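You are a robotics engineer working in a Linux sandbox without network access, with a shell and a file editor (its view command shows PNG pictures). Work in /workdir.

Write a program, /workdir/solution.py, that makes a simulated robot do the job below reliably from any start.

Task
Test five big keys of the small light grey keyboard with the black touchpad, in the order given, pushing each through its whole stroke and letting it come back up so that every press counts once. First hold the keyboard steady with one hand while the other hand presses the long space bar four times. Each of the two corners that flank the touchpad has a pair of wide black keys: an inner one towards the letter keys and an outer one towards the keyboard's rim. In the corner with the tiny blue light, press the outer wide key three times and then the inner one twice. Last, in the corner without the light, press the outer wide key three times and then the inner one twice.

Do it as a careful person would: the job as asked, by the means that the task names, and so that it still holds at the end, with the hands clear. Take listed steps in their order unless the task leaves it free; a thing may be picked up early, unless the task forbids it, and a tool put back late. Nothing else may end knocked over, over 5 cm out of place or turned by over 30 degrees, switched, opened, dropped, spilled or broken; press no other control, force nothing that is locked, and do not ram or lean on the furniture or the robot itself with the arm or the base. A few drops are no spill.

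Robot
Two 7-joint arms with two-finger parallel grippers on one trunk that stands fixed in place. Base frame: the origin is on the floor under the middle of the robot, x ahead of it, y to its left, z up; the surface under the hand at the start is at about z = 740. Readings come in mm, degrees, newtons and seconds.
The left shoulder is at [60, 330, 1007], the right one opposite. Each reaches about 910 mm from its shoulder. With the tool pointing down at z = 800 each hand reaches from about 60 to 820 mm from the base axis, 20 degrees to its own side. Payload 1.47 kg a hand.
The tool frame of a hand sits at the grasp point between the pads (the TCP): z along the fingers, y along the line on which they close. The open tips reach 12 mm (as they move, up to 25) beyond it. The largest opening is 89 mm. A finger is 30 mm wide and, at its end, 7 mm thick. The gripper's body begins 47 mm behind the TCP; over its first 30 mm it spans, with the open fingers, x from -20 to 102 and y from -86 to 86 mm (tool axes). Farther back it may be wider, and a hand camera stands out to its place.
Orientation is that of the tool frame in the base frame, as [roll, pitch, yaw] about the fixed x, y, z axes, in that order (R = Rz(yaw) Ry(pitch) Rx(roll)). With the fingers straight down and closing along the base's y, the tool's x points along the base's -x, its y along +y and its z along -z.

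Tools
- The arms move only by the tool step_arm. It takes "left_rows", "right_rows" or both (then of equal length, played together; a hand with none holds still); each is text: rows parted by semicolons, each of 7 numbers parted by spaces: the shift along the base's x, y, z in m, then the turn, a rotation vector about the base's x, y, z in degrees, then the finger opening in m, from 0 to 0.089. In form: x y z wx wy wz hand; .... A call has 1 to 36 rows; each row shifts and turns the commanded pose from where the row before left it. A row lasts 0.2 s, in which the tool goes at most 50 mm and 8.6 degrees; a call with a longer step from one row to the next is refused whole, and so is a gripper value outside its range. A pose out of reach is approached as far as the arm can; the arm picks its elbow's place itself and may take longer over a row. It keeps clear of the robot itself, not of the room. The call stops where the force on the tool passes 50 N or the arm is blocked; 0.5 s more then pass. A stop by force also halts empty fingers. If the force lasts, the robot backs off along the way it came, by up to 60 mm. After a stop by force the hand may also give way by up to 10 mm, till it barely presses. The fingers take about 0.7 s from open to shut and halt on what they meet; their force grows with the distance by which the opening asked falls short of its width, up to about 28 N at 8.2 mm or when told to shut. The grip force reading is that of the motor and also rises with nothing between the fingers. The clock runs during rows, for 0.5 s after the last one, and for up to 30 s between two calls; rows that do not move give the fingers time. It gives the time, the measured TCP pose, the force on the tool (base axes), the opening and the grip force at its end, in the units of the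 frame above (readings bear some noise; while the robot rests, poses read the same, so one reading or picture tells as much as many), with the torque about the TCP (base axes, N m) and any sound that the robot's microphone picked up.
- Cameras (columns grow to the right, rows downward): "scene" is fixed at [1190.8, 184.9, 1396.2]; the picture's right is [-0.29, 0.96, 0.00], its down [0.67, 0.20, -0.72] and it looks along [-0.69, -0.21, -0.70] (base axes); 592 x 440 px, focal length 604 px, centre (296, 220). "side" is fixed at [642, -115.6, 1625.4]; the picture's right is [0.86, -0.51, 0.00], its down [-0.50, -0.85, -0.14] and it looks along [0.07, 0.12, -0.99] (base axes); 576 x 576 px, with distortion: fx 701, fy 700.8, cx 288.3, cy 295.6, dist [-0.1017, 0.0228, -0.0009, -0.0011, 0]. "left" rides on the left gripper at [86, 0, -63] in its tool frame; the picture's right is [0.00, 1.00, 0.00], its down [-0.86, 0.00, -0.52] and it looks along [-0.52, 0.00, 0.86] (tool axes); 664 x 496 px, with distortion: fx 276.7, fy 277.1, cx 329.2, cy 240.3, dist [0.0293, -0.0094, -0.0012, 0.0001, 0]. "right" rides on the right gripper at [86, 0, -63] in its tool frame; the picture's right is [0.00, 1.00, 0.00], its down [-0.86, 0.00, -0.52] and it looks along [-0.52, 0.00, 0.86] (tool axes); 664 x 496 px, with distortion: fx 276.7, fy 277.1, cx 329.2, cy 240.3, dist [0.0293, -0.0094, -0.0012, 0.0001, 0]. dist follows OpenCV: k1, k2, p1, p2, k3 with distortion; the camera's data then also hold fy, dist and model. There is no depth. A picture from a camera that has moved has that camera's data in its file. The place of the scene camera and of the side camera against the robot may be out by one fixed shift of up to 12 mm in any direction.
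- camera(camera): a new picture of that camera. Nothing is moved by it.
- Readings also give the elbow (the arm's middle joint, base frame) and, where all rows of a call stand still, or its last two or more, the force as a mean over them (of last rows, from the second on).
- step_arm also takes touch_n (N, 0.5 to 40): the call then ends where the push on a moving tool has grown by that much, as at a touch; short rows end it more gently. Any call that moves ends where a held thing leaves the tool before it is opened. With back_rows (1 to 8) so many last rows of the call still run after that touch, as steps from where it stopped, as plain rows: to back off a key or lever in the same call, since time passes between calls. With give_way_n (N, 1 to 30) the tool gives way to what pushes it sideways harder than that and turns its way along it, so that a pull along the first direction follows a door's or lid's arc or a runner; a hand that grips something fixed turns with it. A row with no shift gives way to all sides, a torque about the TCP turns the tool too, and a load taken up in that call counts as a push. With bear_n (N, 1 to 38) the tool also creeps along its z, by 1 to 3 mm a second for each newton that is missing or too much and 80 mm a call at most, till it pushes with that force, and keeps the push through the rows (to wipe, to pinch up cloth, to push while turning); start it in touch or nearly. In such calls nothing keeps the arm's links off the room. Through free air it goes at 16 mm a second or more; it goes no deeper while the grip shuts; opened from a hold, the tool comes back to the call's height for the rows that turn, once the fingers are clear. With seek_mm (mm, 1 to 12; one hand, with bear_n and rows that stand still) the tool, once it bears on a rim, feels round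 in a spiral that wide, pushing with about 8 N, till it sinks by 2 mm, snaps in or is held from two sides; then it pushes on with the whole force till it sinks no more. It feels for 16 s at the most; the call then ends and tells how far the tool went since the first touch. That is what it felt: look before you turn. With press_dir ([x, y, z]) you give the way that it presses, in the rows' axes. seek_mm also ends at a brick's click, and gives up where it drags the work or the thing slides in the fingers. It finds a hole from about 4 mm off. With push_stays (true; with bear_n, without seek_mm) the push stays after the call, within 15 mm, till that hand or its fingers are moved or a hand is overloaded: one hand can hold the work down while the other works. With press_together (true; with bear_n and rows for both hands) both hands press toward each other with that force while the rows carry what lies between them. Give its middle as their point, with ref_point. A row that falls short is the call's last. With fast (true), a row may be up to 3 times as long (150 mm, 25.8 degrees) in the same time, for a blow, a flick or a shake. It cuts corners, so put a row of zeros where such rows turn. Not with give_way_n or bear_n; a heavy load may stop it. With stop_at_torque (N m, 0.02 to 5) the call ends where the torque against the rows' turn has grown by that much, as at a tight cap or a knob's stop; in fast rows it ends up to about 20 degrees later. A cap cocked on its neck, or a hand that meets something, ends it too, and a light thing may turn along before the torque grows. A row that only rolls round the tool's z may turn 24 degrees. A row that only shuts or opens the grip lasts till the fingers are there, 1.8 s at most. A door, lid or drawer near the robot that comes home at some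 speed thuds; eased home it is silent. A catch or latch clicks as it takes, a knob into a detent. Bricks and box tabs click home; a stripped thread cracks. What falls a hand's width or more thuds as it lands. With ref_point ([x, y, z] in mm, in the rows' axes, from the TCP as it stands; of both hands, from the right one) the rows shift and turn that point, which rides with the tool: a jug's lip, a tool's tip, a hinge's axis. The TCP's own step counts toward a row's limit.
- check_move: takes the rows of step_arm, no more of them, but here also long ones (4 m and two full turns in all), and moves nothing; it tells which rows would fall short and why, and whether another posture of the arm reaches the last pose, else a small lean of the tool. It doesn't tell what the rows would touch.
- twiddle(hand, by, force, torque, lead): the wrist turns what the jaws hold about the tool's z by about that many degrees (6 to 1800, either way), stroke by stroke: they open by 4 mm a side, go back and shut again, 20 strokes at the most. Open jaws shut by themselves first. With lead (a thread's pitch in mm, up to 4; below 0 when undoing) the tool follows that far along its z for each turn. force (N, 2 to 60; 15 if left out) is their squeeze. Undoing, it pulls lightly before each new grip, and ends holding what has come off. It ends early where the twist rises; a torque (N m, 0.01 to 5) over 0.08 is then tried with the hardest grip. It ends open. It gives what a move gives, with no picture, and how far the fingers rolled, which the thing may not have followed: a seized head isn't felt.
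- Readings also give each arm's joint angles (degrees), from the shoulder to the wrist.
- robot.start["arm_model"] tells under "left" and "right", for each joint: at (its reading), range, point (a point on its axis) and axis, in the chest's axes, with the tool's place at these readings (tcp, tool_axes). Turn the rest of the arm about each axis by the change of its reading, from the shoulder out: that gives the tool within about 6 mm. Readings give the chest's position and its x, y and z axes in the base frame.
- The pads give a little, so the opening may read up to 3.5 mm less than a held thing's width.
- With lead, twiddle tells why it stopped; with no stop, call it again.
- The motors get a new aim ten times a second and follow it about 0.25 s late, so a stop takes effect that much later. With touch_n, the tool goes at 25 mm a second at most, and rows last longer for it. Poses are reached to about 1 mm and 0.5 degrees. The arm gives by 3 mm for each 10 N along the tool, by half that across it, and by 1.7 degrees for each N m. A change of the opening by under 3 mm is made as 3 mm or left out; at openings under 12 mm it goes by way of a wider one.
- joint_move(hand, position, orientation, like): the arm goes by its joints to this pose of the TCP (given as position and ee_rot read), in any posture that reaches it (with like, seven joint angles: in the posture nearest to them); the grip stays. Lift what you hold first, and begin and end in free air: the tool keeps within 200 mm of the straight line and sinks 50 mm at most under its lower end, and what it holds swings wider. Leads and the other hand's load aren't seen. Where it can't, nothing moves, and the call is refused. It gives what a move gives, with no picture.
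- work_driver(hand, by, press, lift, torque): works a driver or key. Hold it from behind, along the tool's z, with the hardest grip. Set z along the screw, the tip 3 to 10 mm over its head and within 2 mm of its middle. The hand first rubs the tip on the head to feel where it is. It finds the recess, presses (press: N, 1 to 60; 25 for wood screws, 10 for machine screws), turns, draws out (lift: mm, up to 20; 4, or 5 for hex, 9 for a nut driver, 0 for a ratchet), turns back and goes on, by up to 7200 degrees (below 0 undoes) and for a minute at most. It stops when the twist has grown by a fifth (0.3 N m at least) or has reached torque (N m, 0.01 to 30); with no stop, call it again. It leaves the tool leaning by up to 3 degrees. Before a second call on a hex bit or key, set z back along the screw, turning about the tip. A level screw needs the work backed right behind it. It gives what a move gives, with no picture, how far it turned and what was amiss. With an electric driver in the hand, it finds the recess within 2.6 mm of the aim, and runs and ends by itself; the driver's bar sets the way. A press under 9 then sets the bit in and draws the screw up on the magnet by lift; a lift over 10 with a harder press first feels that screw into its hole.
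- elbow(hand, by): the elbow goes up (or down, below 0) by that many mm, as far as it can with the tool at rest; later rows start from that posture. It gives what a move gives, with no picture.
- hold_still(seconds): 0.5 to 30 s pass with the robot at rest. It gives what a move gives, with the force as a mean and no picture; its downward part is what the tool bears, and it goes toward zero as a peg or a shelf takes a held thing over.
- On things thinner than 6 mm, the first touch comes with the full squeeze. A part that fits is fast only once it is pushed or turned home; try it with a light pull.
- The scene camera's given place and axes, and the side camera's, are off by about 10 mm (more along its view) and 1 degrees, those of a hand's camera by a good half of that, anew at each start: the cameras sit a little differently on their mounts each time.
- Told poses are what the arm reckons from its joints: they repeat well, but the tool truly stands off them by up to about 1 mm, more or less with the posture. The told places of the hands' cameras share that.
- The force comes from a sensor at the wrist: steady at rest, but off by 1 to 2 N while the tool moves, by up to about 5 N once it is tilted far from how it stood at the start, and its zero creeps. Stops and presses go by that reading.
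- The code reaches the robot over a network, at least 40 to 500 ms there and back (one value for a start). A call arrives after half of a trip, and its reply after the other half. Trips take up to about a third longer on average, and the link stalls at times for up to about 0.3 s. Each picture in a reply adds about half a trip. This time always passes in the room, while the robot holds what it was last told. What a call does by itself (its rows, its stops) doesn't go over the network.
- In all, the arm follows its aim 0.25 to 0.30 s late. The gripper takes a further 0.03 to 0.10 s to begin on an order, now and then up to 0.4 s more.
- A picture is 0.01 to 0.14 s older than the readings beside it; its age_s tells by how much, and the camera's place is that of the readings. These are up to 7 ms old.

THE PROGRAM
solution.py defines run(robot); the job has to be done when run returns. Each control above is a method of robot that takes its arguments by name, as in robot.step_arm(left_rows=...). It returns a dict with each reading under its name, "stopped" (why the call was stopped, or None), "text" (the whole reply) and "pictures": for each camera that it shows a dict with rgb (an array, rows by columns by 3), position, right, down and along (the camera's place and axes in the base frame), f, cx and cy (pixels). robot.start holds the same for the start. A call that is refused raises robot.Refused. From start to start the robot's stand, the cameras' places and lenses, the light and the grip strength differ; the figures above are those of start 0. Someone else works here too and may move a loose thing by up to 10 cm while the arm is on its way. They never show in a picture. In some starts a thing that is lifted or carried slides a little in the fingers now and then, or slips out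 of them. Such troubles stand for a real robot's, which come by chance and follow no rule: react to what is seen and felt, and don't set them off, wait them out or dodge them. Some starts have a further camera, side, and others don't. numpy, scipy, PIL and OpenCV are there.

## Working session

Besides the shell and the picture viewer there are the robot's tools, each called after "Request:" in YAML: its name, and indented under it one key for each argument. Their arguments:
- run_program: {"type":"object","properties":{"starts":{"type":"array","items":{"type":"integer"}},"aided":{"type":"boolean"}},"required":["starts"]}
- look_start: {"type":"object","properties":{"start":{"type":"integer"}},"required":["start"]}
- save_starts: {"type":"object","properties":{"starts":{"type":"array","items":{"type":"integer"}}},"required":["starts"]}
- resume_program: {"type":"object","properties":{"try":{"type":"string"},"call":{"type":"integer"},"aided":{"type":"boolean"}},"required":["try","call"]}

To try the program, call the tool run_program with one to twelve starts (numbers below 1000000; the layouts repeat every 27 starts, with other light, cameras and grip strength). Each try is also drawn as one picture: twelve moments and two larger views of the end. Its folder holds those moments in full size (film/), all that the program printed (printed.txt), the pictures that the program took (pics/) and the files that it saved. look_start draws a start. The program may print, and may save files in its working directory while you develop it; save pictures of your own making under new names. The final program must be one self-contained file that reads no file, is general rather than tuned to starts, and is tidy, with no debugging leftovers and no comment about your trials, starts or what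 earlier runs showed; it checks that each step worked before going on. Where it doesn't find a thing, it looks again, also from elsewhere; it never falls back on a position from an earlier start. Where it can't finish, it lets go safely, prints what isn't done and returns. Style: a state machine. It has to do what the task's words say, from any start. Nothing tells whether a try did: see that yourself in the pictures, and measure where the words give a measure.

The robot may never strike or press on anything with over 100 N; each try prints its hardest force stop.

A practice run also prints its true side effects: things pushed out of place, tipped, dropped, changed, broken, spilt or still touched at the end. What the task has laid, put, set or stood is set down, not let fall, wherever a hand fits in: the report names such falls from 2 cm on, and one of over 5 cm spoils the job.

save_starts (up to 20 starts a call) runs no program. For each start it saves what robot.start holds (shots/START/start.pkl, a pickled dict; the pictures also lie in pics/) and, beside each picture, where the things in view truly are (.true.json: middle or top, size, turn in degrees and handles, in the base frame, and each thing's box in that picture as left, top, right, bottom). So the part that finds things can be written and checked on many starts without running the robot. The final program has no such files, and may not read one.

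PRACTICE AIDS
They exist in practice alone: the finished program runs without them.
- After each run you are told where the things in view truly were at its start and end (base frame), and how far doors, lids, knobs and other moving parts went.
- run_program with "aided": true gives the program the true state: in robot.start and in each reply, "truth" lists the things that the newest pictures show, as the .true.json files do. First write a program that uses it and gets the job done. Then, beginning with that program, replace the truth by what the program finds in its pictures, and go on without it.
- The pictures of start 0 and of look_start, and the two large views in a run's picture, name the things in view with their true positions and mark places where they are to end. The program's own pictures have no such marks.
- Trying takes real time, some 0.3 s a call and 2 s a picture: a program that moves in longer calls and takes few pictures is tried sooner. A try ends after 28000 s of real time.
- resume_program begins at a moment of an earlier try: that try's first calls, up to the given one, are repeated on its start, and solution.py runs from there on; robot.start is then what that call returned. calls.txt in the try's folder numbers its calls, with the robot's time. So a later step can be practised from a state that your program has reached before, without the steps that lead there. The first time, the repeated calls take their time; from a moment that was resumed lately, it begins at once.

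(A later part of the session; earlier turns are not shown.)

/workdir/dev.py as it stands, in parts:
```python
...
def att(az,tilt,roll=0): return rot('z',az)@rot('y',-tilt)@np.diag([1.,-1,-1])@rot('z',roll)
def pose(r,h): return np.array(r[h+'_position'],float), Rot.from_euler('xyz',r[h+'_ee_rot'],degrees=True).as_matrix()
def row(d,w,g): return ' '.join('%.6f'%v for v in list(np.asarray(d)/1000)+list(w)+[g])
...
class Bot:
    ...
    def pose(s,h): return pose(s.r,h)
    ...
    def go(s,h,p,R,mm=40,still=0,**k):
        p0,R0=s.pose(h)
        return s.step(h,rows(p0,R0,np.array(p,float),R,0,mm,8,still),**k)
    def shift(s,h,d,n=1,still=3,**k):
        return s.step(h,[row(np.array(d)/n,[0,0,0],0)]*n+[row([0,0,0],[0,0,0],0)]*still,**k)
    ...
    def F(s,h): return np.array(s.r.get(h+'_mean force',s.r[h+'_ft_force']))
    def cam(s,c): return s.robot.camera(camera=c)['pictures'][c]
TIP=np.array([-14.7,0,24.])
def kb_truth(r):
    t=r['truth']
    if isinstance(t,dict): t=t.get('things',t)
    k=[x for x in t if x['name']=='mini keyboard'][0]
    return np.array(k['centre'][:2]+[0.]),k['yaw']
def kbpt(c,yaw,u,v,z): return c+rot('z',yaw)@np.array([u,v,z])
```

View /workdir/runs/006_start0/film.png

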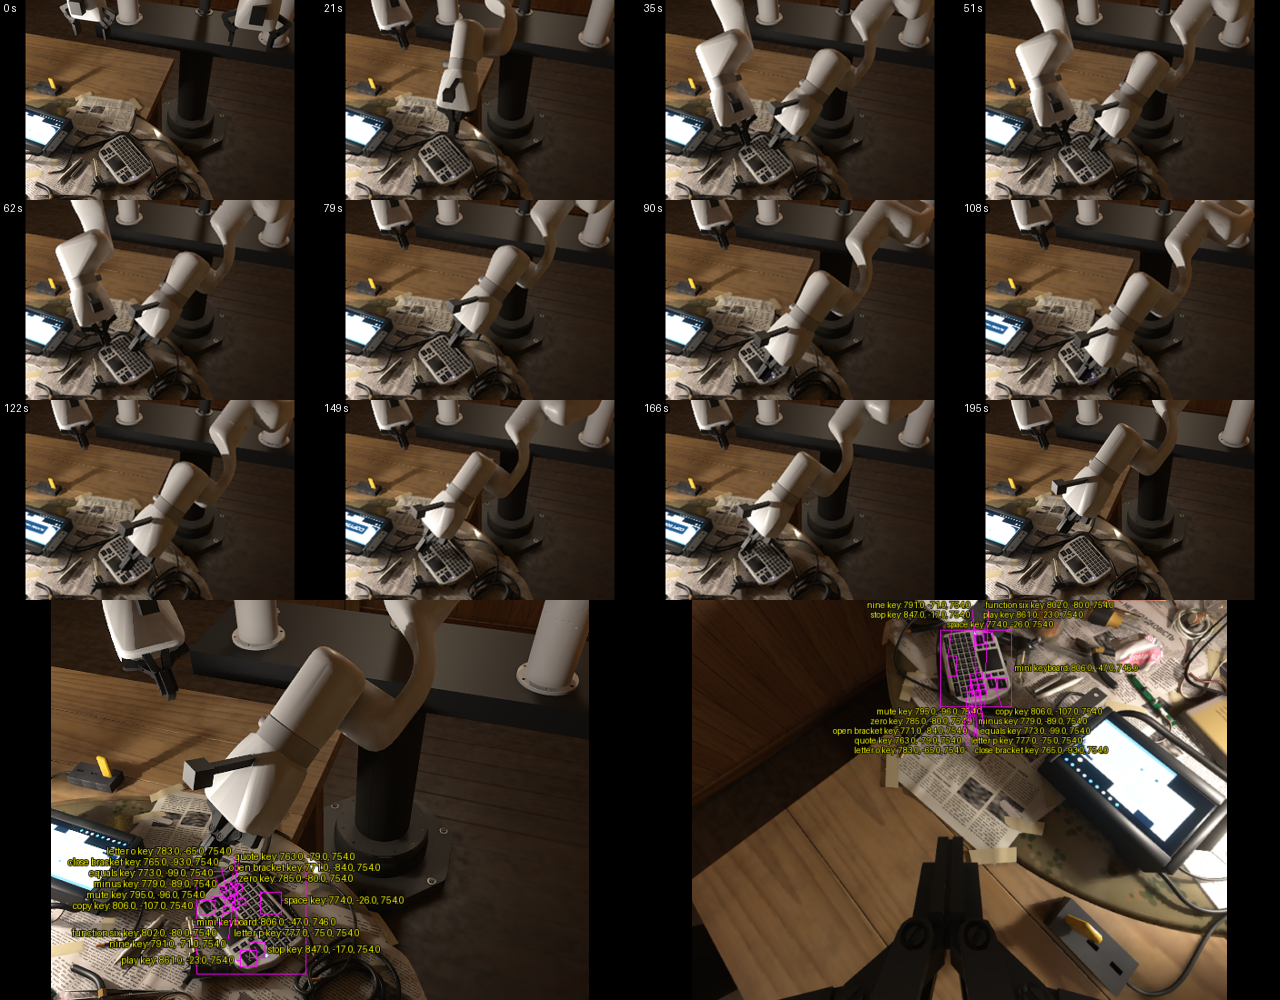

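```bash
cd /workdir; ls runs/006_start0/film runs/006_start0/pics; python3 - <<'E'
import cv2, numpy as np, glob
fs=sorted(glob.glob('runs/006_start1/film/*.png'))
ims=[cv2.imread(f) for f in fs]; print(ims[0].shape)
fs2=sorted(glob.glob('runs/006_start2/film/*.png'))
ims2=[cv2.imread(f) for f in fs2]
cv2.imwrite('v/z.png',np.vstack([np.hstack(ims2[i:i+3]) for i in range(3,12,3)]))
E
```

```text
runs/006_start0/film:
00_0s.png
01_21s.png
02_35s.png
03_51s.png
04_62s.png
05_79s.png
06_90s.png
07_108s.png
08_122s.png
09_149s.png
10_166s.png
11_195s.png

runs/006_start0/pics:
000_left.json
000_left.png
000_right.json
000_right.png
000_scene.json
000_scene.png
000_side.json
000_side.png
006_left.json
006_left.png
008_left.json
008_left.png
010_left.json
010_left.png
013_left.json
013_left.png
015_left.json
015_left.png
020_left.json
020_left.png
021_right.json
021_right.png
022_side.json
022_side.png
026_left.json
026_left.png
028_left.json
028_left.png
060_left.json
060_left.png
089_left.json
089_left.png
098_left.json
098_left.png
107_left.json
107_left.png
(400, 640, 3)
```

View /workdir/v/z.png

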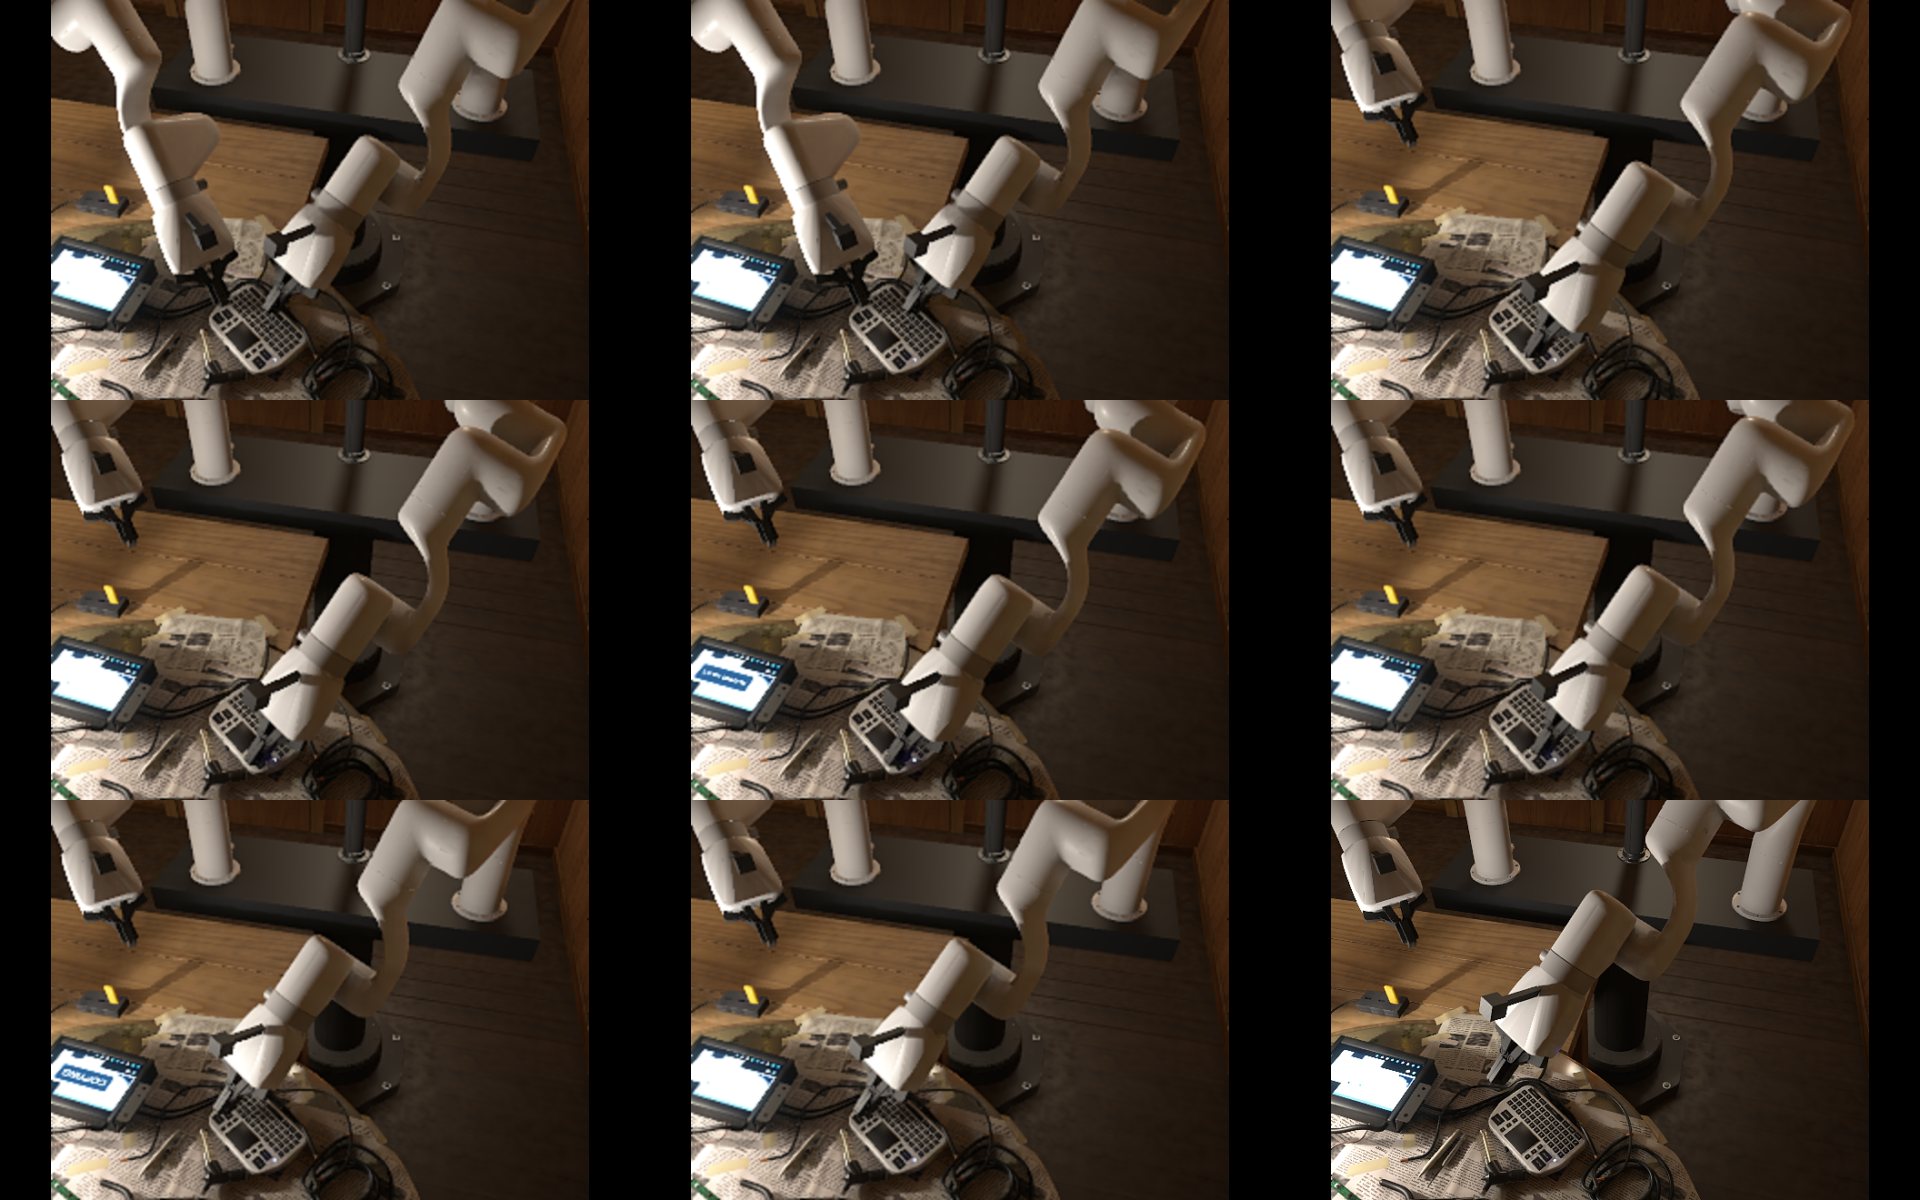

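```bash
cd /workdir; cat > solution.py <<'E'
import sys; sys.path.insert(0,'/workdir')
from dev import *
def run(robot):
    b=Bot(robot); h='left'
    def step(rr,**k):
        b.r=robot.step_arm(left_rows=';'.join(rr),**k); return b.r
    b.r=robot.step_arm(left_rows=';'.join([row([0,0,0],[0,0,180/22],0)]*22),right_rows=';'.join([row([0,0,0],[0,0,-180/22],0)]*22))
    def tipgo(h,P,R,**k): return b.go(h,P-R@TIP,R,**k)
    def tip(h): p,R=b.pose(h); return p+R@TIP
    c,yaw=kb_truth(robot.start)
    tipgo('right',np.array([520,-300,900.]),att(20,45))
    R=att(yaw+90,50)
    tipgo(h,kbpt(c,yaw,0,0,850),R); b.cam('left')
    Z=[0,0,0]
    for name,u,v in [('play',-50,32.7),('copy',50,32.7),('mute',47,17.6)]:
        c,yaw=kb_truth(b.r); tipgo(h,kbpt(c,yaw,u,v,775),R,mm=20)
        P=kbpt(c,yaw,u,v,755); inw=np.array([60,330,755])-P; inw/=np.linalg.norm(inw)
        print(name,inw)
        for s in (0,0.15,0.3,0.45):
            d=inw*s+[0,0,-1]
            c,yaw=kb_truth(b.r); P=kbpt(c,yaw,u,v,755)
            tipgo(h,P-4*d,R,mm=10,still=4); F0=b.F(h); t0=tip(h)
            r=step([row(d*(t0[2]-750.5)/8,Z,0)]*8+[row(Z,Z,0)]*4)
            print('  slant',s,tip(h)-P,b.F(h)-F0,r.get('heard'),end=' ')
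            r=step([row(-d*(t0[2]-750.5)/3,Z,0)]*3); print(r.get('heard'),kb_truth(r))
        for s,st,n in [(0,1,6),(0.3,1,6),(0,.5,4.5),(0.3,.5,4.5),(0.3,2,4.5)]:
            out=[]
            for i in range(3):
                d=inw*s+[0,0,-1]
                c,yaw=kb_truth(b.r); P=kbpt(c,yaw,u,v,755)
                tipgo(h,P-4*d,R,mm=10)
                r=step([row(d*st,Z,0)]*int(16/st)+[row(-d*2.5,Z,0)]*2,touch_n=n,back_rows=2)
                out.append((str(r.get('heard')).count('click'),[k[15:17] for k in r if k.startswith('a touch')],round(float(tip(h)[2]),1)))
            print('  ',s,st,n,out,kb_truth(r))
        b.shift(h,[0,0,15],n=2,still=0)
    b.shift(h,[0,0,60],n=2,still=0)
E
```

```text
(no output)
```

Request:
run_program:
  starts: [0,1]
  aided: true

```text
start 0: the program ran to its end; ended at 343 s after 137 calls; force stops 0; side effects: none; picture: runs/007_start0/film.png
truly, at the start (base frame, mm): mini keyboard middle [804.0, -47.0, 746.0], turned -124.0 degrees; space key middle [772.0, -26.0, 754.0], slid to -0.0 (shut 0.0, open 1.0); play key middle [859.0, -24.0, 754.0], slid to -0.0 (shut 0.0, open 1.0); stop key middle [845.0, -18.0, 754.0], slid to -0.0 (shut 0.0, open 1.0); copy key middle [803.0, -107.0, 754.0], slid to -0.0 (shut 0.0, open 1.0); mute key middle [792.0, -96.0, 754.0], slid to -0.0 (shut 0.0, open 1.0); memory stick middle [615.0, -382.0, 775.0], turned -90.0 degrees; usb hub middle [615.0, -410.0, 749.0], turned -90.0 degrees; reversing camera lead middle [733.0, -127.0, 744.0]; up arrow key middle [746.0, -82.0, 754.0], slid to -0.0 (shut 0.0, open 1.0); slash key middle [754.0, -88.0, 754.0], slid to -0.0 (shut 0.0, open 1.0); touch screen middle [791.0, -333.0, 765.0], turned -94.0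 degrees; close bracket key middle [762.0, -93.0, 754.0], slid to -0.0 (shut 0.0, open 1.0); enter key middle [745.0, -66.0, 754.0], slid to -0.0 (shut 0.0, open 1.0); forward arrow key middle [752.0, -73.0, 754.0], slid to -0.0 (shut 0.0, open 1.0); equals key middle [770.0, -98.0, 754.0], slid to -0.0 (shut 0.0, open 1.0)
truly, at the end (base frame, mm): mini keyboard middle [807.0, -48.0, 746.0], turned -124.0 degrees; space key middle [775.0, -26.0, 754.0], slid to -0.0 (shut 0.0, open 1.0); play key middle [861.0, -24.0, 754.0], slid to -0.0 (shut 0.0, open 1.0); stop key middle [847.0, -18.0, 754.0], slid to -0.0 (shut 0.0, open 1.0); copy key middle [806.0, -107.0, 754.0], slid to -0.0 (shut 0.0, open 1.0); mute key middle [795.0, -96.0, 754.0], slid to -0.0 (shut 0.0, open 1.0); minus key middle [779.0, -90.0, 754.0], slid to -0.0 (shut 0.0, open 1.0); zero key middle [785.0, -80.0, 754.0], slid to -0.0 (shut 0.0, open 1.0); equals key middle [773.0, -99.0, 754.0], slid to -0.0 (shut 0.0, open 1.0); function six key middle [802.0, -81.0, 754.0], slid to -0.0 (shut 0.0, open 1.0); open bracket key middle [771.0, -84.0, 754.0], slid to -0.0 (shut 0.0, open 1.0); letter p key middle [777.0, -75.0, 754.0], slid to -0.0 (shut 0.0, open 1.0); nine key middle [791.0, -71.0, 754.0], slid to -0.0 (shut 0.0, open 1.0); function five key middle [811.0, -87.0, 754.0], slid to -0.0 (shut 0.0, open 1.0); close bracket key middle [765.0, -94.0, 754.0], slid to -0.0 (shut 0.0, open 1.0); letter o key middle [783.0, -66.0, 754.0], slid to -0.0 (shut 0.0, open 1.0)
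truly, parts that move: space key slides from 0 (shut) to 1 (open) mm: -0 at the start, -0 to -0 on the way, -0 at the end; play key slides from 0 (shut) to 1 (open) mm: -0 at the start, -0 to 1 on the way, -0 at the end; stop key slides from 0 (shut) to 1 (open) mm: -0 at the start, -0 to -0 on the way, -0 at the end; copy key slides from 0 (shut) to 1 (open) mm: -0 at the start, -0 to 1 on the way, -0 at the end; mute key slides from 0 (shut) to 1 (open) mm: -0 at the start, -0 to 1 on the way, -0 at the end; up arrow key slides from 0 (shut) to 1 (open) mm: -0 at the start, -0 to -0 on the way, -0 at the end; slash key slides from 0 (shut) to 1 (open) mm: -0 at the start, -0 to -0 on the way, -0 at the end; close bracket key slides from 0 (shut) to 1 (open) mm: -0 at the start, -0 to -0 on the way, -0 at the end
  0.]), -124.0)
   0 1 6 [(2, ['12'], 758.0), (2, ['13'], 758.4), (2, ['14'], 758.3)] (array([804., -47.,   0.]), -124.0)
   0.3 1 6 [(2, ['14'], 757.6), (3, ['14'], 758.4), (1, ['13'], 758.4)] (array([804., -47.,   0.]), -124.0)
   0 0.5 4.5 [(2, ['21'], 757.9), (2, ['21'], 758.6), (2, ['20'], 758.8)] (array([805., -47.,   0.]), -124.0)
   0.3 0.5 4.5 [(1, ['18'], 758.6), (1, ['20'], 758.6), (1, ['19'], 758.2)] (array([805., -47.,   0.]), -124.0)
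   0.3 2 4.5 [(2, ['7;'], 758.1), (1, ['7;'], 759.3), (1, ['6;'], 758.7)] (array([805., -47.,   0.]), -124.0)
copy [-0.86  0.51  0.  ]
  slant 0 [ 0.61 -1.25 -1.01] [-1.63  0.64  4.32] click None (array([805., -47.,   0.]), -124.0)
  slant 0.15 [ 0.86 -0.37 -1.06] [-1.06 -0.46  4.02] click None (array([805., -47.,   0.]), -124.0)
  slant 0.3 [-0.86  0.08 -1.02] [0.24 0.61 4.11] click None (array([805., -47.,   0.]), -124.0)
  slant 0.45 [-0.72  0.06 -0.91] [ 1.95 -0.51  3.55] click None (array([805., -47.,   0.]), -124.0)
   0 1 6 [(2, ['12'], 758.2), (1, ['13'], 758.8), (2, ['11'], 758.6)] (array([806., -48.,   0.]), -124.0)
   0.3 1 6 [(1, ['14'], 757.6), (1, ['15'], 757.7), (1, ['15'], 758.3)] (array([805., -48.,   0.]), -124.0)
   0 0.5 4.5 [(1, ['19'], 758.5), (1, ['18'], 758.6), (1, ['19'], 758.5)] (array([805., -48.,   0.]), -124.0)
   0.3 0.5 4.5 [(1, ['19'], 758.3), (2, ['20'], 758.0), (1, ['20'], 759.2)] (array([806., -48.,   0.]), -124.0)
   0.3 2 4.5 [(1, ['7;'], 758.7), (1, ['7;'], 759.1), (1, ['7;'], 758.3)] (array([805., -47.,   0.]), -124.0)
mute [-0.86  0.5   0.  ]
  slant 0 [ 0.76  0.7  -0.99] [-2.08  0.8   4.4 ] click None (array([805., -47.,   0.]), -124.0)
  slant 0.15 [ 0.56  0.23 -0.86] [-1.34  0.78  3.87] click None (array([805., -47.,   0.]), -124.0)
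  slant 0.3 [-0.41  0.31 -0.72] [ 1.19 -1.03  2.77] click None (array([805., -47.,   0.]), -124.0)
  slant 0.45 [-0.59  0.62 -1.14] [ 0.18 -0.78  3.18] click, click None (array([805., -47.,   0.]), -124.0)
   0 1 6 [(1, ['12'], 758.4), (2, ['12'], 758.1), (1, ['14'], 757.9)] (array([806., -48.,   0.]), -124.0)
   0.3 1 6 [(1, ['14'], 758.0), (1, ['14'], 759.0), (1, ['12'], 759.0)] (array([806., -48.,   0.]), -124.0)
   0 0.5 4.5 [(1, ['17'], 759.0), (1, ['17'], 759.1), (1, ['17'], 758.9)] (array([806., -48.,   0.]), -124.0)
   0.3 0.5 4.5 [(1, ['19'], 758.7), (1, ['19'], 758.9), (1, ['19'], 759.4)] (array([806., -48.,   0.]), -124.0)
   0.3 2 4.5 [(2, ['6;'], 758.5), (1, ['7;'], 759.0), (1, ['7;'], 758.0)] (array([807., -48.,   0.]), -124.0)

start 1: the program ran to its end; ended at 338 s after 137 calls; force stops 0; side effects: none; picture: runs/007_start1/film.png
truly, at the start (base frame, mm): mini keyboard middle [704.0, -47.0, 746.0], turned -124.0 degrees; space key middle [672.0, -26.0, 754.0], slid to -0.0 (shut 0.0, open 1.0); play key middle [759.0, -24.0, 754.0], slid to -0.0 (shut 0.0, open 1.0); stop key middle [745.0, -18.0, 754.0], slid to -0.0 (shut 0.0, open 1.0); copy key middle [703.0, -107.0, 754.0], slid to -0.0 (shut 0.0, open 1.0); mute key middle [692.0, -96.0, 754.0], slid to -0.0 (shut 0.0, open 1.0); memory stick middle [515.0, -382.0, 775.0], turned -90.0 degrees; usb hub middle [515.0, -410.0, 749.0], turned -90.0 degrees; touch screen middle [691.0, -333.0, 765.0], turned -94.0 degrees; reversing camera lead middle [633.0, -127.0, 744.0]; hub cable middle [666.0, -514.0, 747.0]; close bracket key middle [662.0, -93.0, 754.0], slid to -0.0 (shut 0.0, open 1.0); equals key middle [670.0, -98.0, 754.0], slid to -0.0 (shut 0.0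, open 1.0); slash key middle [654.0, -88.0, 754.0], slid to -0.0 (shut 0.0, open 1.0); up arrow key middle [646.0, -82.0, 754.0], slid to -0.0 (shut 0.0, open 1.0); screen cable middle [712.0, -484.0, 747.0]
truly, at the end (base frame, mm): mini keyboard middle [707.0, -49.0, 746.0], turned -124.0 degrees; space key middle [675.0, -28.0, 754.0], slid to -0.0 (shut 0.0, open 1.0); play key middle [762.0, -25.0, 754.0], slid to -0.0 (shut 0.0, open 1.0); stop key middle [747.0, -19.0, 754.0], slid to -0.0 (shut 0.0, open 1.0); copy key middle [706.0, -108.0, 754.0], slid to -0.0 (shut 0.0, open 1.0); mute key middle [696.0, -98.0, 754.0], slid to -0.0 (shut 0.0, open 1.0); minus key middle [680.0, -91.0, 754.0], slid to -0.0 (shut 0.0, open 1.0); zero key middle [686.0, -82.0, 754.0], slid to -0.0 (shut 0.0, open 1.0); equals key middle [673.0, -100.0, 754.0], slid to -0.0 (shut 0.0, open 1.0); function six key middle [702.0, -82.0, 754.0], slid to -0.0 (shut 0.0, open 1.0); open bracket key middle [672.0, -86.0, 754.0], slid to -0.0 (shut 0.0, open 1.0); letter p key middle [678.0, -76.0, 754.0], slid to -0.0 (shut 0.0, open 1.0); nine key middle [692.0, -72.0, 754.0], slid to -0.0 (shut 0.0, open 1.0); function five key middle [712.0, -89.0, 754.0], slid to -0.0 (shut 0.0, open 1.0); close bracket key middle [665.0, -95.0, 754.0], slid to -0.0 (shut 0.0, open 1.0); letter o key middle [684.0, -67.0, 754.0], slid to -0.0 (shut 0.0, open 1.0)
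truly, parts that move: space key slides from 0 (shut) to 1 (open) mm: -0 at the start, -0 to -0 on the way, -0 at the end; play key slides from 0 (shut) to 1 (open) mm: -0 at the start, -0 to 1 on the way, -0 at the end; stop key slides from 0 (shut) to 1 (open) mm: -0 at the start, -0 to -0 on the way, -0 at the end; copy key slides from 0 (shut) to 1 (open) mm: -0 at the start, -0 to 1 on the way, -0 at the end; mute key slides from 0 (shut) to 1 (open) mm: -0 at the start, -0 to 0.9 on the way, -0 at the end; close bracket key slides from 0 (shut) to 1 (open) mm: -0 at the start, -0 to -0 on the way, -0 at the end; equals key slides from 0 (shut) to 1 (open) mm: -0 at the start, -0 to -0 on the way, -0 at the end; slash key slides from 0 (shut) to 1 (open) mm: -0 at the start, -0 to -0 on the way, -0 at the end
 -47.,   0.]), -124.0)
   0 1 6 [(1, ['11'], 758.5), (1, ['12'], 759.1), (1, ['10'], 759.0)] (array([705., -48.,   0.]), -125.0)
   0.3 1 6 [(1, ['13'], 758.2), (3, ['11'], 759.1), (1, ['11'], 758.1)] (array([705., -48.,   0.]), -125.0)
   0 0.5 4.5 [(1, ['18'], 758.7), (1, ['18'], 758.0), (2, ['20'], 757.8)] (array([705., -48.,   0.]), -125.0)
   0.3 0.5 4.5 [(2, ['21'], 758.6), (2, ['19'], 758.6), (1, ['19'], 759.1)] (array([705., -48.,   0.]), -125.0)
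   0.3 2 4.5 [(1, ['6;'], 758.5), (1, ['7;'], 757.9), (1, ['7;'], 758.4)] (array([705., -48.,   0.]), -125.0)
copy [-0.83  0.56  0.  ]
  slant 0 [ 0.84 -0.49 -1.26] [-1.75  1.04  4.33] click None (array([705., -48.,   0.]), -125.0)
  slant 0.15 [ 0.48 -0.12 -1.04] [ 0.54 -0.52  3.02] click None (array([705., -48.,   0.]), -125.0)
  slant 0.3 [-0.51 -0.47 -1.31] [0.05 0.15 4.73] click None (array([705., -48.,   0.]), -125.0)
  slant 0.45 [-0.32  0.18 -1.24] [ 0.82 -0.4   3.19] click None (array([705., -48.,   0.]), -125.0)
   0 1 6 [(2, ['12'], 758.9), (2, ['11'], 758.4), (2, ['12'], 758.9)] (array([706., -48.,   0.]), -124.0)
   0.3 1 6 [(2, ['13'], 757.8), (2, ['12'], 758.0), (1, ['13'], 758.3)] (array([706., -48.,   0.]), -124.0)
   0 0.5 4.5 [(2, ['18'], 758.0), (2, ['19'], 758.7), (2, ['17'], 758.7)] (array([706., -48.,   0.]), -124.0)
   0.3 0.5 4.5 [(1, ['17'], 758.5), (1, ['20'], 758.7), (2, ['19'], 758.7)] (array([706., -48.,   0.]), -124.0)
   0.3 2 4.5 [(1, ['7;'], 758.5), (2, ['6;'], 758.6), (2, ['6;'], 759.0)] (array([706., -48.,   0.]), -124.0)
mute [-0.83  0.56  0.  ]
  slant 0 [ 0.89 -0.06 -1.14] [-0.3   0.03  4.29] click None (array([706., -48.,   0.]), -124.0)
  slant 0.15 [ 0.3  -0.24 -0.99] [-1.61  0.9   4.09] click None (array([706., -48.,   0.]), -124.0)
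  slant 0.3 [ 0.19  0.36 -0.98] [-0.21 -0.52  4.23] click None (array([706., -48.,   0.]), -124.0)
  slant 0.45 [-0.21  0.84 -1.04] [ 1.72 -0.92  3.63] click None (array([706., -48.,   0.]), -124.0)
   0 1 6 [(1, ['12'], 757.8), (1, ['13'], 758.4), (1, ['13'], 757.8)] (array([707., -49.,   0.]), -124.0)
   0.3 1 6 [(1, ['12'], 758.1), (1, ['12'], 758.1), (1, ['12'], 757.9)] (array([707., -49.,   0.]), -124.0)
   0 0.5 4.5 [(1, ['18'], 758.2), (1, ['18'], 758.3), (1, ['18'], 758.8)] (array([707., -49.,   0.]), -124.0)
   0.3 0.5 4.5 [(1, ['19'], 758.0), (1, ['18'], 758.7), (2, ['19'], 758.2)] (array([707., -49.,   0.]), -124.0)
   0.3 2 4.5 [(1, ['7;'], 758.9), (1, ['7;'], 757.9), (1, ['7;'], 758.2)] (array([707., -49.,   0.]), -124.0)
```

```bash
cd /workdir; grep slant runs/007_start*/printed.txt | head -16 | cut -c1-120; cat > solution.py <<'E'
import sys; sys.path.insert(0,'/workdir')
from dev import *
def run(robot):
    b=Bot(robot); h='left'
    def step(rr,**k):
        b.r=robot.step_arm(left_rows=';'.join(rr),**k); return str(b.r.get('heard')).count('click')
    b.r=robot.step_arm(left_rows=';'.join([row([0,0,0],[0,0,180/22],0)]*22),right_rows=';'.join([row([0,0,0],[0,0,-180/22],0)]*22))
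    def tipgo(h,P,R,**k): return b.go(h,P-R@TIP,R,**k)
    def tip(h): p,R=b.pose(h); return p+R@TIP
    c,yaw=kb_truth(robot.start)
    tipgo('right',np.array([520,-300,900.]),att(20,45))
    R=att(yaw+90,50)
    tipgo(h,kbpt(c,yaw,0,0,850),R); b.cam('left')
    Z=[0,0,0]; st=row(Z,Z,0)
    for name,u,v in [('play',-50,32.7),('copy',50,32.7)]:
        c,yaw=kb_truth(b.r); tipgo(h,kbpt(c,yaw,u,v,775),R,mm=20)
        P=kbpt(c,yaw,u,v,755); inw=np.array([60,330,755])-P; inw/=np.linalg.norm(inw)
        print(name)
        d=inw*0.25+[0,0,-1]
        for var in ['8-1-3','2-2-2','1-2-1','4-2-8','touch|lift','2-3|2']:
            out=[]
            for i in range(7):
                c,yaw=kb_truth(b.r); P=kbpt(c,yaw,u,v,755)
                tipgo(h,P-4*d,R,mm=10); L=tip(h)[2]-749.5
                if var=='touch|lift':
                    a=step([row(d,Z,0)]*16,touch_n=6); z=tip(h)[2]; f=b.F(h)[2]
                    out.append((a,round(float(z),1),float(f),step([row(-d*2.5,Z,0)]*2)))
                elif var=='2-3|2':
                    a=step([row(d*L/2,Z,0)]*2+[st]*3); z=tip(h)[2]; f=b.F(h)[2]
                    out.append((a,round(float(z),1),float(f),step([row(-d*L/2,Z,0)]*2)))
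                else:
                    n1,n2,n3=map(int,var.split('-'))
                    out.append(step([row(d*L/n1,Z,0)]*n1+[st]*n2+[row(-d*L/n3,Z,0)]*n3))
            print('  ',var,out,kb_truth(b.r))
        b.shift(h,[0,0,15],n=2,still=0)
    b.shift(h,[0,0,60],n=2,still=0)
E
```

```text
runs/007_start0/printed.txt:  slant 0 [ 0.07 -0.71 -1.07] [-1.73  0.26  3.28] click None (array([804., -47.,   0.]), -12
runs/007_start0/printed.txt:  slant 0.15 [ 0.1  -0.21 -0.97] [-1.22 -0.64  3.56] click None (array([804., -47.,   0.]), 
runs/007_start0/printed.txt:  slant 0.3 [ 0.13  0.1  -0.86] [-0.15  0.69  4.27] click None (array([804., -47.,   0.]), -
runs/007_start0/printed.txt:  slant 0.45 [-0.9  -0.2  -1.11] [ 1.82 -0.66  3.42] click None (array([804., -47.,   0.]), 
runs/007_start0/printed.txt:  slant 0 [ 0.61 -1.25 -1.01] [-1.63  0.64  4.32] click None (array([805., -47.,   0.]), -12
runs/007_start0/printed.txt:  slant 0.15 [ 0.86 -0.37 -1.06] [-1.06 -0.46  4.02] click None (array([805., -47.,   0.]), 
runs/007_start0/printed.txt:  slant 0.3 [-0.86  0.08 -1.02] [0.24 0.61 4.11] click None (array([805., -47.,   0.]), -124
runs/007_start0/printed.txt:  slant 0.45 [-0.72  0.06 -0.91] [ 1.95 -0.51  3.55] click None (array([805., -47.,   0.]), 
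runs/007_start0/printed.txt:  slant 0 [ 0.76  0.7  -0.99] [-2.08  0.8   4.4 ] click None (array([805., -47.,   0.]), -12
runs/007_start0/printed.txt:  slant 0.15 [ 0.56  0.23 -0.86] [-1.34  0.78  3.87] click None (array([805., -47.,   0.]), 
runs/007_start0/printed.txt:  slant 0.3 [-0.41  0.31 -0.72] [ 1.19 -1.03  2.77] click None (array([805., -47.,   0.]), -
runs/007_start0/printed.txt:  slant 0.45 [-0.59  0.62 -1.14] [ 0.18 -0.78  3.18] click, click None (array([805., -47.,  
runs/007_start1/printed.txt:  slant 0 [-0.02 -0.11 -0.94] [-1.65  0.7   4.19] click None (array([704., -47.,   0.]), -12
runs/007_start1/printed.txt:  slant 0.15 [ 0.09  0.33 -0.72] [ 0.29 -0.58  3.15] click None (array([704., -47.,   0.]), 
runs/007_start1/printed.txt:  slant 0.3 [-0.91 -0.39 -1.29] [ 0.4  -0.18  3.79] click None (array([704., -47.,   0.]), -
runs/007_start1/printed.txt:  slant 0.45 [-0.   -0.99 -1.21] [ 1.16 -1.56  3.73] click None (array([704., -47.,   0.]), 
```

Request:
run_program:
  starts: [0,1]
  aided: true

```text
start 0: the program ran to its end; ended at 346 s after 205 calls; force stops 0; side effects: none; picture: runs/008_start0/film.png
truly, at the start (base frame, mm): mini keyboard middle [804.0, -47.0, 746.0], turned -124.0 degrees; space key middle [772.0, -26.0, 754.0], slid to -0.0 (shut 0.0, open 1.0); play key middle [859.0, -24.0, 754.0], slid to -0.0 (shut 0.0, open 1.0); stop key middle [845.0, -18.0, 754.0], slid to -0.0 (shut 0.0, open 1.0); copy key middle [803.0, -107.0, 754.0], slid to -0.0 (shut 0.0, open 1.0); mute key middle [792.0, -96.0, 754.0], slid to -0.0 (shut 0.0, open 1.0); memory stick middle [615.0, -382.0, 775.0], turned -90.0 degrees; usb hub middle [615.0, -410.0, 749.0], turned -90.0 degrees; reversing camera lead middle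 [733.0, -127.0, 744.0]; up arrow key middle [746.0, -82.0, 754.0], slid to -0.0 (shut 0.0, open 1.0); slash key middle [754.0, -88.0, 754.0], slid to -0.0 (shut 0.0, open 1.0); touch screen middle [791.0, -333.0, 765.0], turned -94.0 degrees; close bracket key middle [762.0, -93.0, 754.0], slid to -0.0 (shut 0.0, open 1.0); enter key middle [745.0, -66.0, 754.0], slid to -0.0 (shut 0.0, open 1.0); forward arrow key middle [752.0, -73.0, 754.0], slid to -0.0 (shut 0.0, open 1.0); equals key middle [770.0, -98.0, 754.0], slid to -0.0 (shut 0.0, open 1.0)
truly, at the end (base frame, mm): mini keyboard middle [806.0, -47.0, 746.0], turned -124.0 degrees; space key middle [774.0, -26.0, 754.0], slid to -0.0 (shut 0.0, open 1.0); play key middle [861.0, -24.0, 754.0], slid to -0.0 (shut 0.0, open 1.0); stop key middle [847.0, -18.0, 754.0], slid to -0.0 (shut 0.0, open 1.0); copy key middle [805.0, -107.0, 754.0], slid to -0.0 (shut 0.0, open 1.0); mute key middle [794.0, -96.0, 754.0], slid to -0.0 (shut 0.0, open 1.0); function five key middle [810.0, -87.0, 754.0], slid to -0.0 (shut 0.0, open 1.0); function six key middle [801.0, -81.0, 754.0], slid to -0.0 (shut 0.0, open 1.0); function four key middle [820.0, -94.0, 754.0], slid to -0.0 (shut 0.0, open 1.0); minus key middle [778.0, -90.0, 754.0], slid to -0.0 (shut 0.0, open 1.0); zero key middle [784.0, -80.0, 754.0], slid to -0.0 (shut 0.0, open 1.0); equals key middle [772.0, -99.0, 754.0], slid to -0.0 (shut 0.0, open 1.0); nine key middle [791.0, -71.0, 754.0], slid to -0.0 (shut 0.0, open 1.0); open bracket key middle [770.0, -84.0, 754.0], slid to -0.0 (shut 0.0, open 1.0); letter p key middle [776.0, -75.0, 754.0], slid to -0.0 (shut 0.0, open 1.0); close bracket key middle [764.0, -94.0, 754.0], slid to -0.0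 (shut 0.0, open 1.0)
truly, parts that move: space key slides from 0 (shut) to 1 (open) mm: -0 at the start, -0 to -0 on the way, -0 at the end; play key slides from 0 (shut) to 1 (open) mm: -0 at the start, -0 to 1 on the way, -0 at the end; stop key slides from 0 (shut) to 1 (open) mm: -0 at the start, -0 to -0 on the way, -0 at the end; copy key slides from 0 (shut) to 1 (open) mm: -0 at the start, -0 to 1 on the way, -0 at the end; mute key slides from 0 (shut) to 1 (open) mm: -0 at the start, -0 to -0 on the way, -0 at the end; up arrow key slides from 0 (shut) to 1 (open) mm: -0 at the start, -0 to -0 on the way, -0 at the end; slash key slides from 0 (shut) to 1 (open) mm: -0 at the start, -0 to -0 on the way, -0 at the end; close bracket key slides from 0 (shut) to 1 (open) mm: -0 at the start, -0 to -0 on the way, -0 at the end
play
   8-1-3 [1, 1, 1, 1, 1, 1, 1] (array([804., -47.,   0.]), -124.0)
   2-2-2 [1, 1, 1, 2, 1, 2, 1] (array([804., -47.,   0.]), -124.0)
   1-2-1 [1, 1, 1, 1, 1, 1, 1] (array([805., -47.,   0.]), -124.0)
   4-2-8 [1, 1, 1, 2, 1, 1, 1] (array([805., -47.,   0.]), -124.0)
   touch|lift [(1, 754.5, 1.9, 0), (2, 754.5, 1.7, 0), (1, 754.6, 1.5, 0), (1, 754.6, 2.3, 0), (2, 754.6, 1.9, 0), (2, 754.8, 1.7, 0), (2, 754.4, 2.4, 0)] (array([805., -47.,   0.]), -124.0)
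   2-3|2 [(1, 754.0, 3.48, 0), (1, 753.8, 4.23, 0), (1, 753.9, 4.34, 0), (1, 753.9, 4.13, 0), (1, 754.1, 4.09, 0), (1, 753.9, 3.77, 0), (1, 754.1, 5.0, 0)] (array([805., -47.,   0.]), -124.0)
copy
   8-1-3 [1, 1, 1, 1, 1, 1, 1] (array([805., -47.,   0.]), -124.0)
   2-2-2 [1, 1, 1, 2, 2, 2, 2] (array([805., -47.,   0.]), -124.0)
   1-2-1 [1, 1, 1, 1, 1, 1, 1] (array([806., -47.,   0.]), -124.0)
   4-2-8 [1, 1, 1, 1, 1, 1, 1] (array([806., -48.,   0.]), -124.0)
   touch|lift [(2, 754.9, 2.0, 0), (2, 754.6, 2.4, 0), (1, 754.7, 2.3, 0), (1, 754.8, 2.4, 0), (1, 754.8, 2.3, 0), (1, 754.9, 2.2, 0), (1, 754.9, 2.2, 0)] (array([806., -47.,   0.]), -124.0)
   2-3|2 [(2, 754.3, 3.91, 0), (1, 753.9, 4.18, 0), (2, 753.9, 4.28, 0), (1, 754.3, 3.58, 0), (1, 754.1, 3.78, 0), (1, 754.1, 4.89, 0), (2, 753.9, 4.19, 0)] (array([806., -47.,   0.]), -124.0)

start 1: the program ran to its end; ended at 352 s after 205 calls; force stops 0; side effects: none; picture: runs/008_start1/film.png
truly, at the start (base frame, mm): mini keyboard middle [704.0, -47.0, 746.0], turned -124.0 degrees; space key middle [672.0, -26.0, 754.0], slid to -0.0 (shut 0.0, open 1.0); play key middle [759.0, -24.0, 754.0], slid to -0.0 (shut 0.0, open 1.0); stop key middle [745.0, -18.0, 754.0], slid to -0.0 (shut 0.0, open 1.0); copy key middle [703.0, -107.0, 754.0], slid to -0.0 (shut 0.0, open 1.0); mute key middle [692.0, -96.0, 754.0], slid to -0.0 (shut 0.0, open 1.0); memory stick middle [515.0, -382.0, 775.0], turned -90.0 degrees; usb hub middle [515.0, -410.0, 749.0], turned -90.0 degrees; touch screen middle [691.0, -333.0, 765.0], turned -94.0 degrees; reversing camera lead middle [633.0, -127.0, 744.0]; hub cable middle [666.0, -514.0, 747.0]; close bracket key middle [662.0, -93.0, 754.0], slid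 to -0.0 (shut 0.0, open 1.0); equals key middle [670.0, -98.0, 754.0], slid to -0.0 (shut 0.0, open 1.0); slash key middle [654.0, -88.0, 754.0], slid to -0.0 (shut 0.0, open 1.0); up arrow key middle [646.0, -82.0, 754.0], slid to -0.0 (shut 0.0, open 1.0); screen cable middle [712.0, -484.0, 747.0]
truly, at the end (base frame, mm): mini keyboard middle [706.0, -49.0, 746.0], turned -124.0 degrees; space key middle [675.0, -27.0, 754.0], slid to -0.0 (shut 0.0, open 1.0); play key middle [761.0, -25.0, 754.0], slid to -0.0 (shut 0.0, open 1.0); stop key middle [747.0, -20.0, 754.0], slid to -0.0 (shut 0.0, open 1.0); copy key middle [706.0, -108.0, 754.0], slid to -0.0 (shut 0.0, open 1.0); mute key middle [695.0, -98.0, 754.0], slid to -0.0 (shut 0.0, open 1.0); function five key middle [711.0, -89.0, 754.0], slid to -0.0 (shut 0.0, open 1.0); function six key middle [702.0, -82.0, 754.0], slid to -0.0 (shut 0.0, open 1.0); minus key middle [679.0, -91.0, 754.0], slid to -0.0 (shut 0.0, open 1.0); function four key middle [721.0, -95.0, 754.0], slid to -0.0 (shut 0.0, open 1.0); equals key middle [673.0, -100.0, 754.0], slid to -0.0 (shut 0.0, open 1.0); zero key middle [685.0, -82.0, 754.0], slid to -0.0 (shut 0.0, open 1.0); nine key middle [691.0, -72.0, 754.0], slid to -0.0 (shut 0.0, open 1.0); open bracket key middle [671.0, -86.0, 754.0], slid to -0.0 (shut 0.0, open 1.0); close bracket key middle [665.0, -95.0, 754.0], slid to -0.0 (shut 0.0, open 1.0); letter p key middle [677.0, -76.0, 754.0], slid to -0.0 (shut 0.0, open 1.0)
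truly, parts that move: space key slides from 0 (shut) to 1 (open) mm: -0 at the start, -0 to -0 on the way, -0 at the end; play key slides from 0 (shut) to 1 (open) mm: -0 at the start, -0 to 1 on the way, -0 at the end; stop key slides from 0 (shut) to 1 (open) mm: -0 at the start, -0 to -0 on the way, -0 at the end; copy key slides from 0 (shut) to 1 (open) mm: -0 at the start, -0 to 1 on the way, -0 at the end; mute key slides from 0 (shut) to 1 (open) mm: -0 at the start, -0 to -0 on the way, -0 at the end; close bracket key slides from 0 (shut) to 1 (open) mm: -0 at the start, -0 to -0 on the way, -0 at the end; equals key slides from 0 (shut) to 1 (open) mm: -0 at the start, -0 to -0 on the way, -0 at the end; slash key slides from 0 (shut) to 1 (open) mm: -0 at the start, -0 to -0 on the way, -0 at the end
play
   8-1-3 [1, 1, 1, 1, 1, 1, 1] (array([704., -47.,   0.]), -124.0)
   2-2-2 [1, 1, 1, 1, 2, 1, 2] (array([704., -47.,   0.]), -124.0)
   1-2-1 [1, 1, 1, 1, 1, 1, 1] (array([705., -48.,   0.]), -124.0)
   4-2-8 [1, 2, 1, 1, 1, 1, 1] (array([705., -48.,   0.]), -125.0)
   touch|lift [(1, 754.4, 1.7, 0), (1, 754.6, 1.4, 0), (1, 754.6, 1.8, 0), (1, 754.4, 1.2, 0), (2, 754.6, 1.4, 0), (2, 754.5, 1.6, 0), (1, 754.6, 2.1, 0)] (array([705., -48.,   0.]), -125.0)
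   2-3|2 [(1, 753.6, 3.71, 0), (1, 753.8, 3.92, 0), (1, 753.8, 4.24, 0), (1, 753.8, 3.17, 0), (1, 754.0, 4.01, 0), (2, 753.8, 3.47, 0), (1, 753.8, 3.57, 0)] (array([705., -48.,   0.]), -125.0)
copy
   8-1-3 [1, 1, 1, 1, 1, 1, 1] (array([705., -48.,   0.]), -125.0)
   2-2-2 [1, 1, 1, 1, 1, 1, 2] (array([705., -48.,   0.]), -125.0)
   1-2-1 [1, 1, 1, 1, 1, 1, 1] (array([706., -49.,   0.]), -124.0)
   4-2-8 [1, 1, 1, 2, 2, 1, 1] (array([706., -49.,   0.]), -124.0)
   touch|lift [(2, 754.6, 1.4, 0), (2, 754.6, 1.4, 0), (3, 754.5, 0.9, 0), (1, 754.4, 1.3, 0), (1, 754.4, 0.9, 0), (1, 754.3, 1.0, 0), (1, 754.6, 1.1, 0)] (array([706., -49.,   0.]), -124.0)
   2-3|2 [(1, 753.7, 3.4, 0), (1, 753.9, 3.66, 0), (1, 753.7, 4.06, 0), (1, 753.6, 3.32, 0), (1, 753.8, 3.48, 0), (1, 753.8, 3.27, 0), (1, 753.8, 4.45, 0)] (array([706., -49.,   0.]), -124.0)
```

```bash
cd /workdir; ls; cat > solution.py <<'E'
import sys; sys.path.insert(0,'/workdir')
from dev import *
def run(robot):
    b=Bot(robot); h='left'
    def step(rr,**k):
        b.r=robot.step_arm(left_rows=';'.join(rr),**k); return str(b.r.get('heard')).count('click')
    b.r=robot.step_arm(left_rows=';'.join([row([0,0,0],[0,0,180/22],0)]*22),right_rows=';'.join([row([0,0,0],[0,0,-180/22],0)]*22))
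    def tipgo(h,P,R,**k): return b.go(h,P-R@TIP,R,**k)
    def tip(h): p,R=b.pose(h); return p+R@TIP
    c,yaw=kb_truth(robot.start)
    tipgo('right',np.array([520,-300,900.]),att(20,45))
    R=att(yaw+90,50)
    tipgo(h,kbpt(c,yaw,0,0,850),R); b.cam('left')
    Z=[0,0,0]; st=row(Z,Z,0)
    for name,u,v in [('play',-50,32.7),('copy',50,32.7)]:
        c,yaw=kb_truth(b.r); tipgo(h,kbpt(c,yaw,u,v,775),R,mm=20)
        P=kbpt(c,yaw,u,v,755); inw=np.array([60,330,755])-P; inw/=np.linalg.norm(inw)
        print(name)
        d=inw*0.25+[0,0,-1]
        for n1,n3 in [(16,2),(11,2),(8,2),(6,3),(4,1),(1,2)]:
            out=[]; fs=[]; zs=[]; lat=[]
            for i in range(8):
                c,yaw=kb_truth(b.r); P=kbpt(c,yaw,u,v,755)
                tipgo(h,P-4*d,R,mm=10); L=tip(h)[2]-746; F0=b.F(h)
                a=step([row(d*L/n1,Z,0)]*n1); zs.append(tip(h)[2]); f=b.F(h)-F0; fs.append(f[2]); lat.append(f@inw)
                out.append('%d%d'%(a,step([row(-d*L/n3,Z,0)]*n3)))
            print('  ',n1,n3,' '.join(out),'F %.1f..%.1f lat %.1f..%.1f z %.1f..%.1f'%(min(fs),max(fs),min(lat),max(lat),min(zs),max(zs)),kb_truth(b.r))
        b.shift(h,[0,0,15],n=2,still=0)
    c,yaw=kb_truth(b.r); P=kbpt(c,yaw,5.6,-18.9,755)
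    tipgo(h,P+[0,0,20],R); tipgo(h,P-4*d,R,mm=10)
    print('letter',step([row(d*12/10,Z,0)]*10+[st]*15+[row(-d*12/2,Z,0)]*2))
    b.shift(h,[0,0,60],n=2,still=0); b.cam('side')
E
```

```text
__pycache__
dev.py
geo.py
model1.py
mont.py
pics
runs
shots
solution.py
start0
summ.py
v
```

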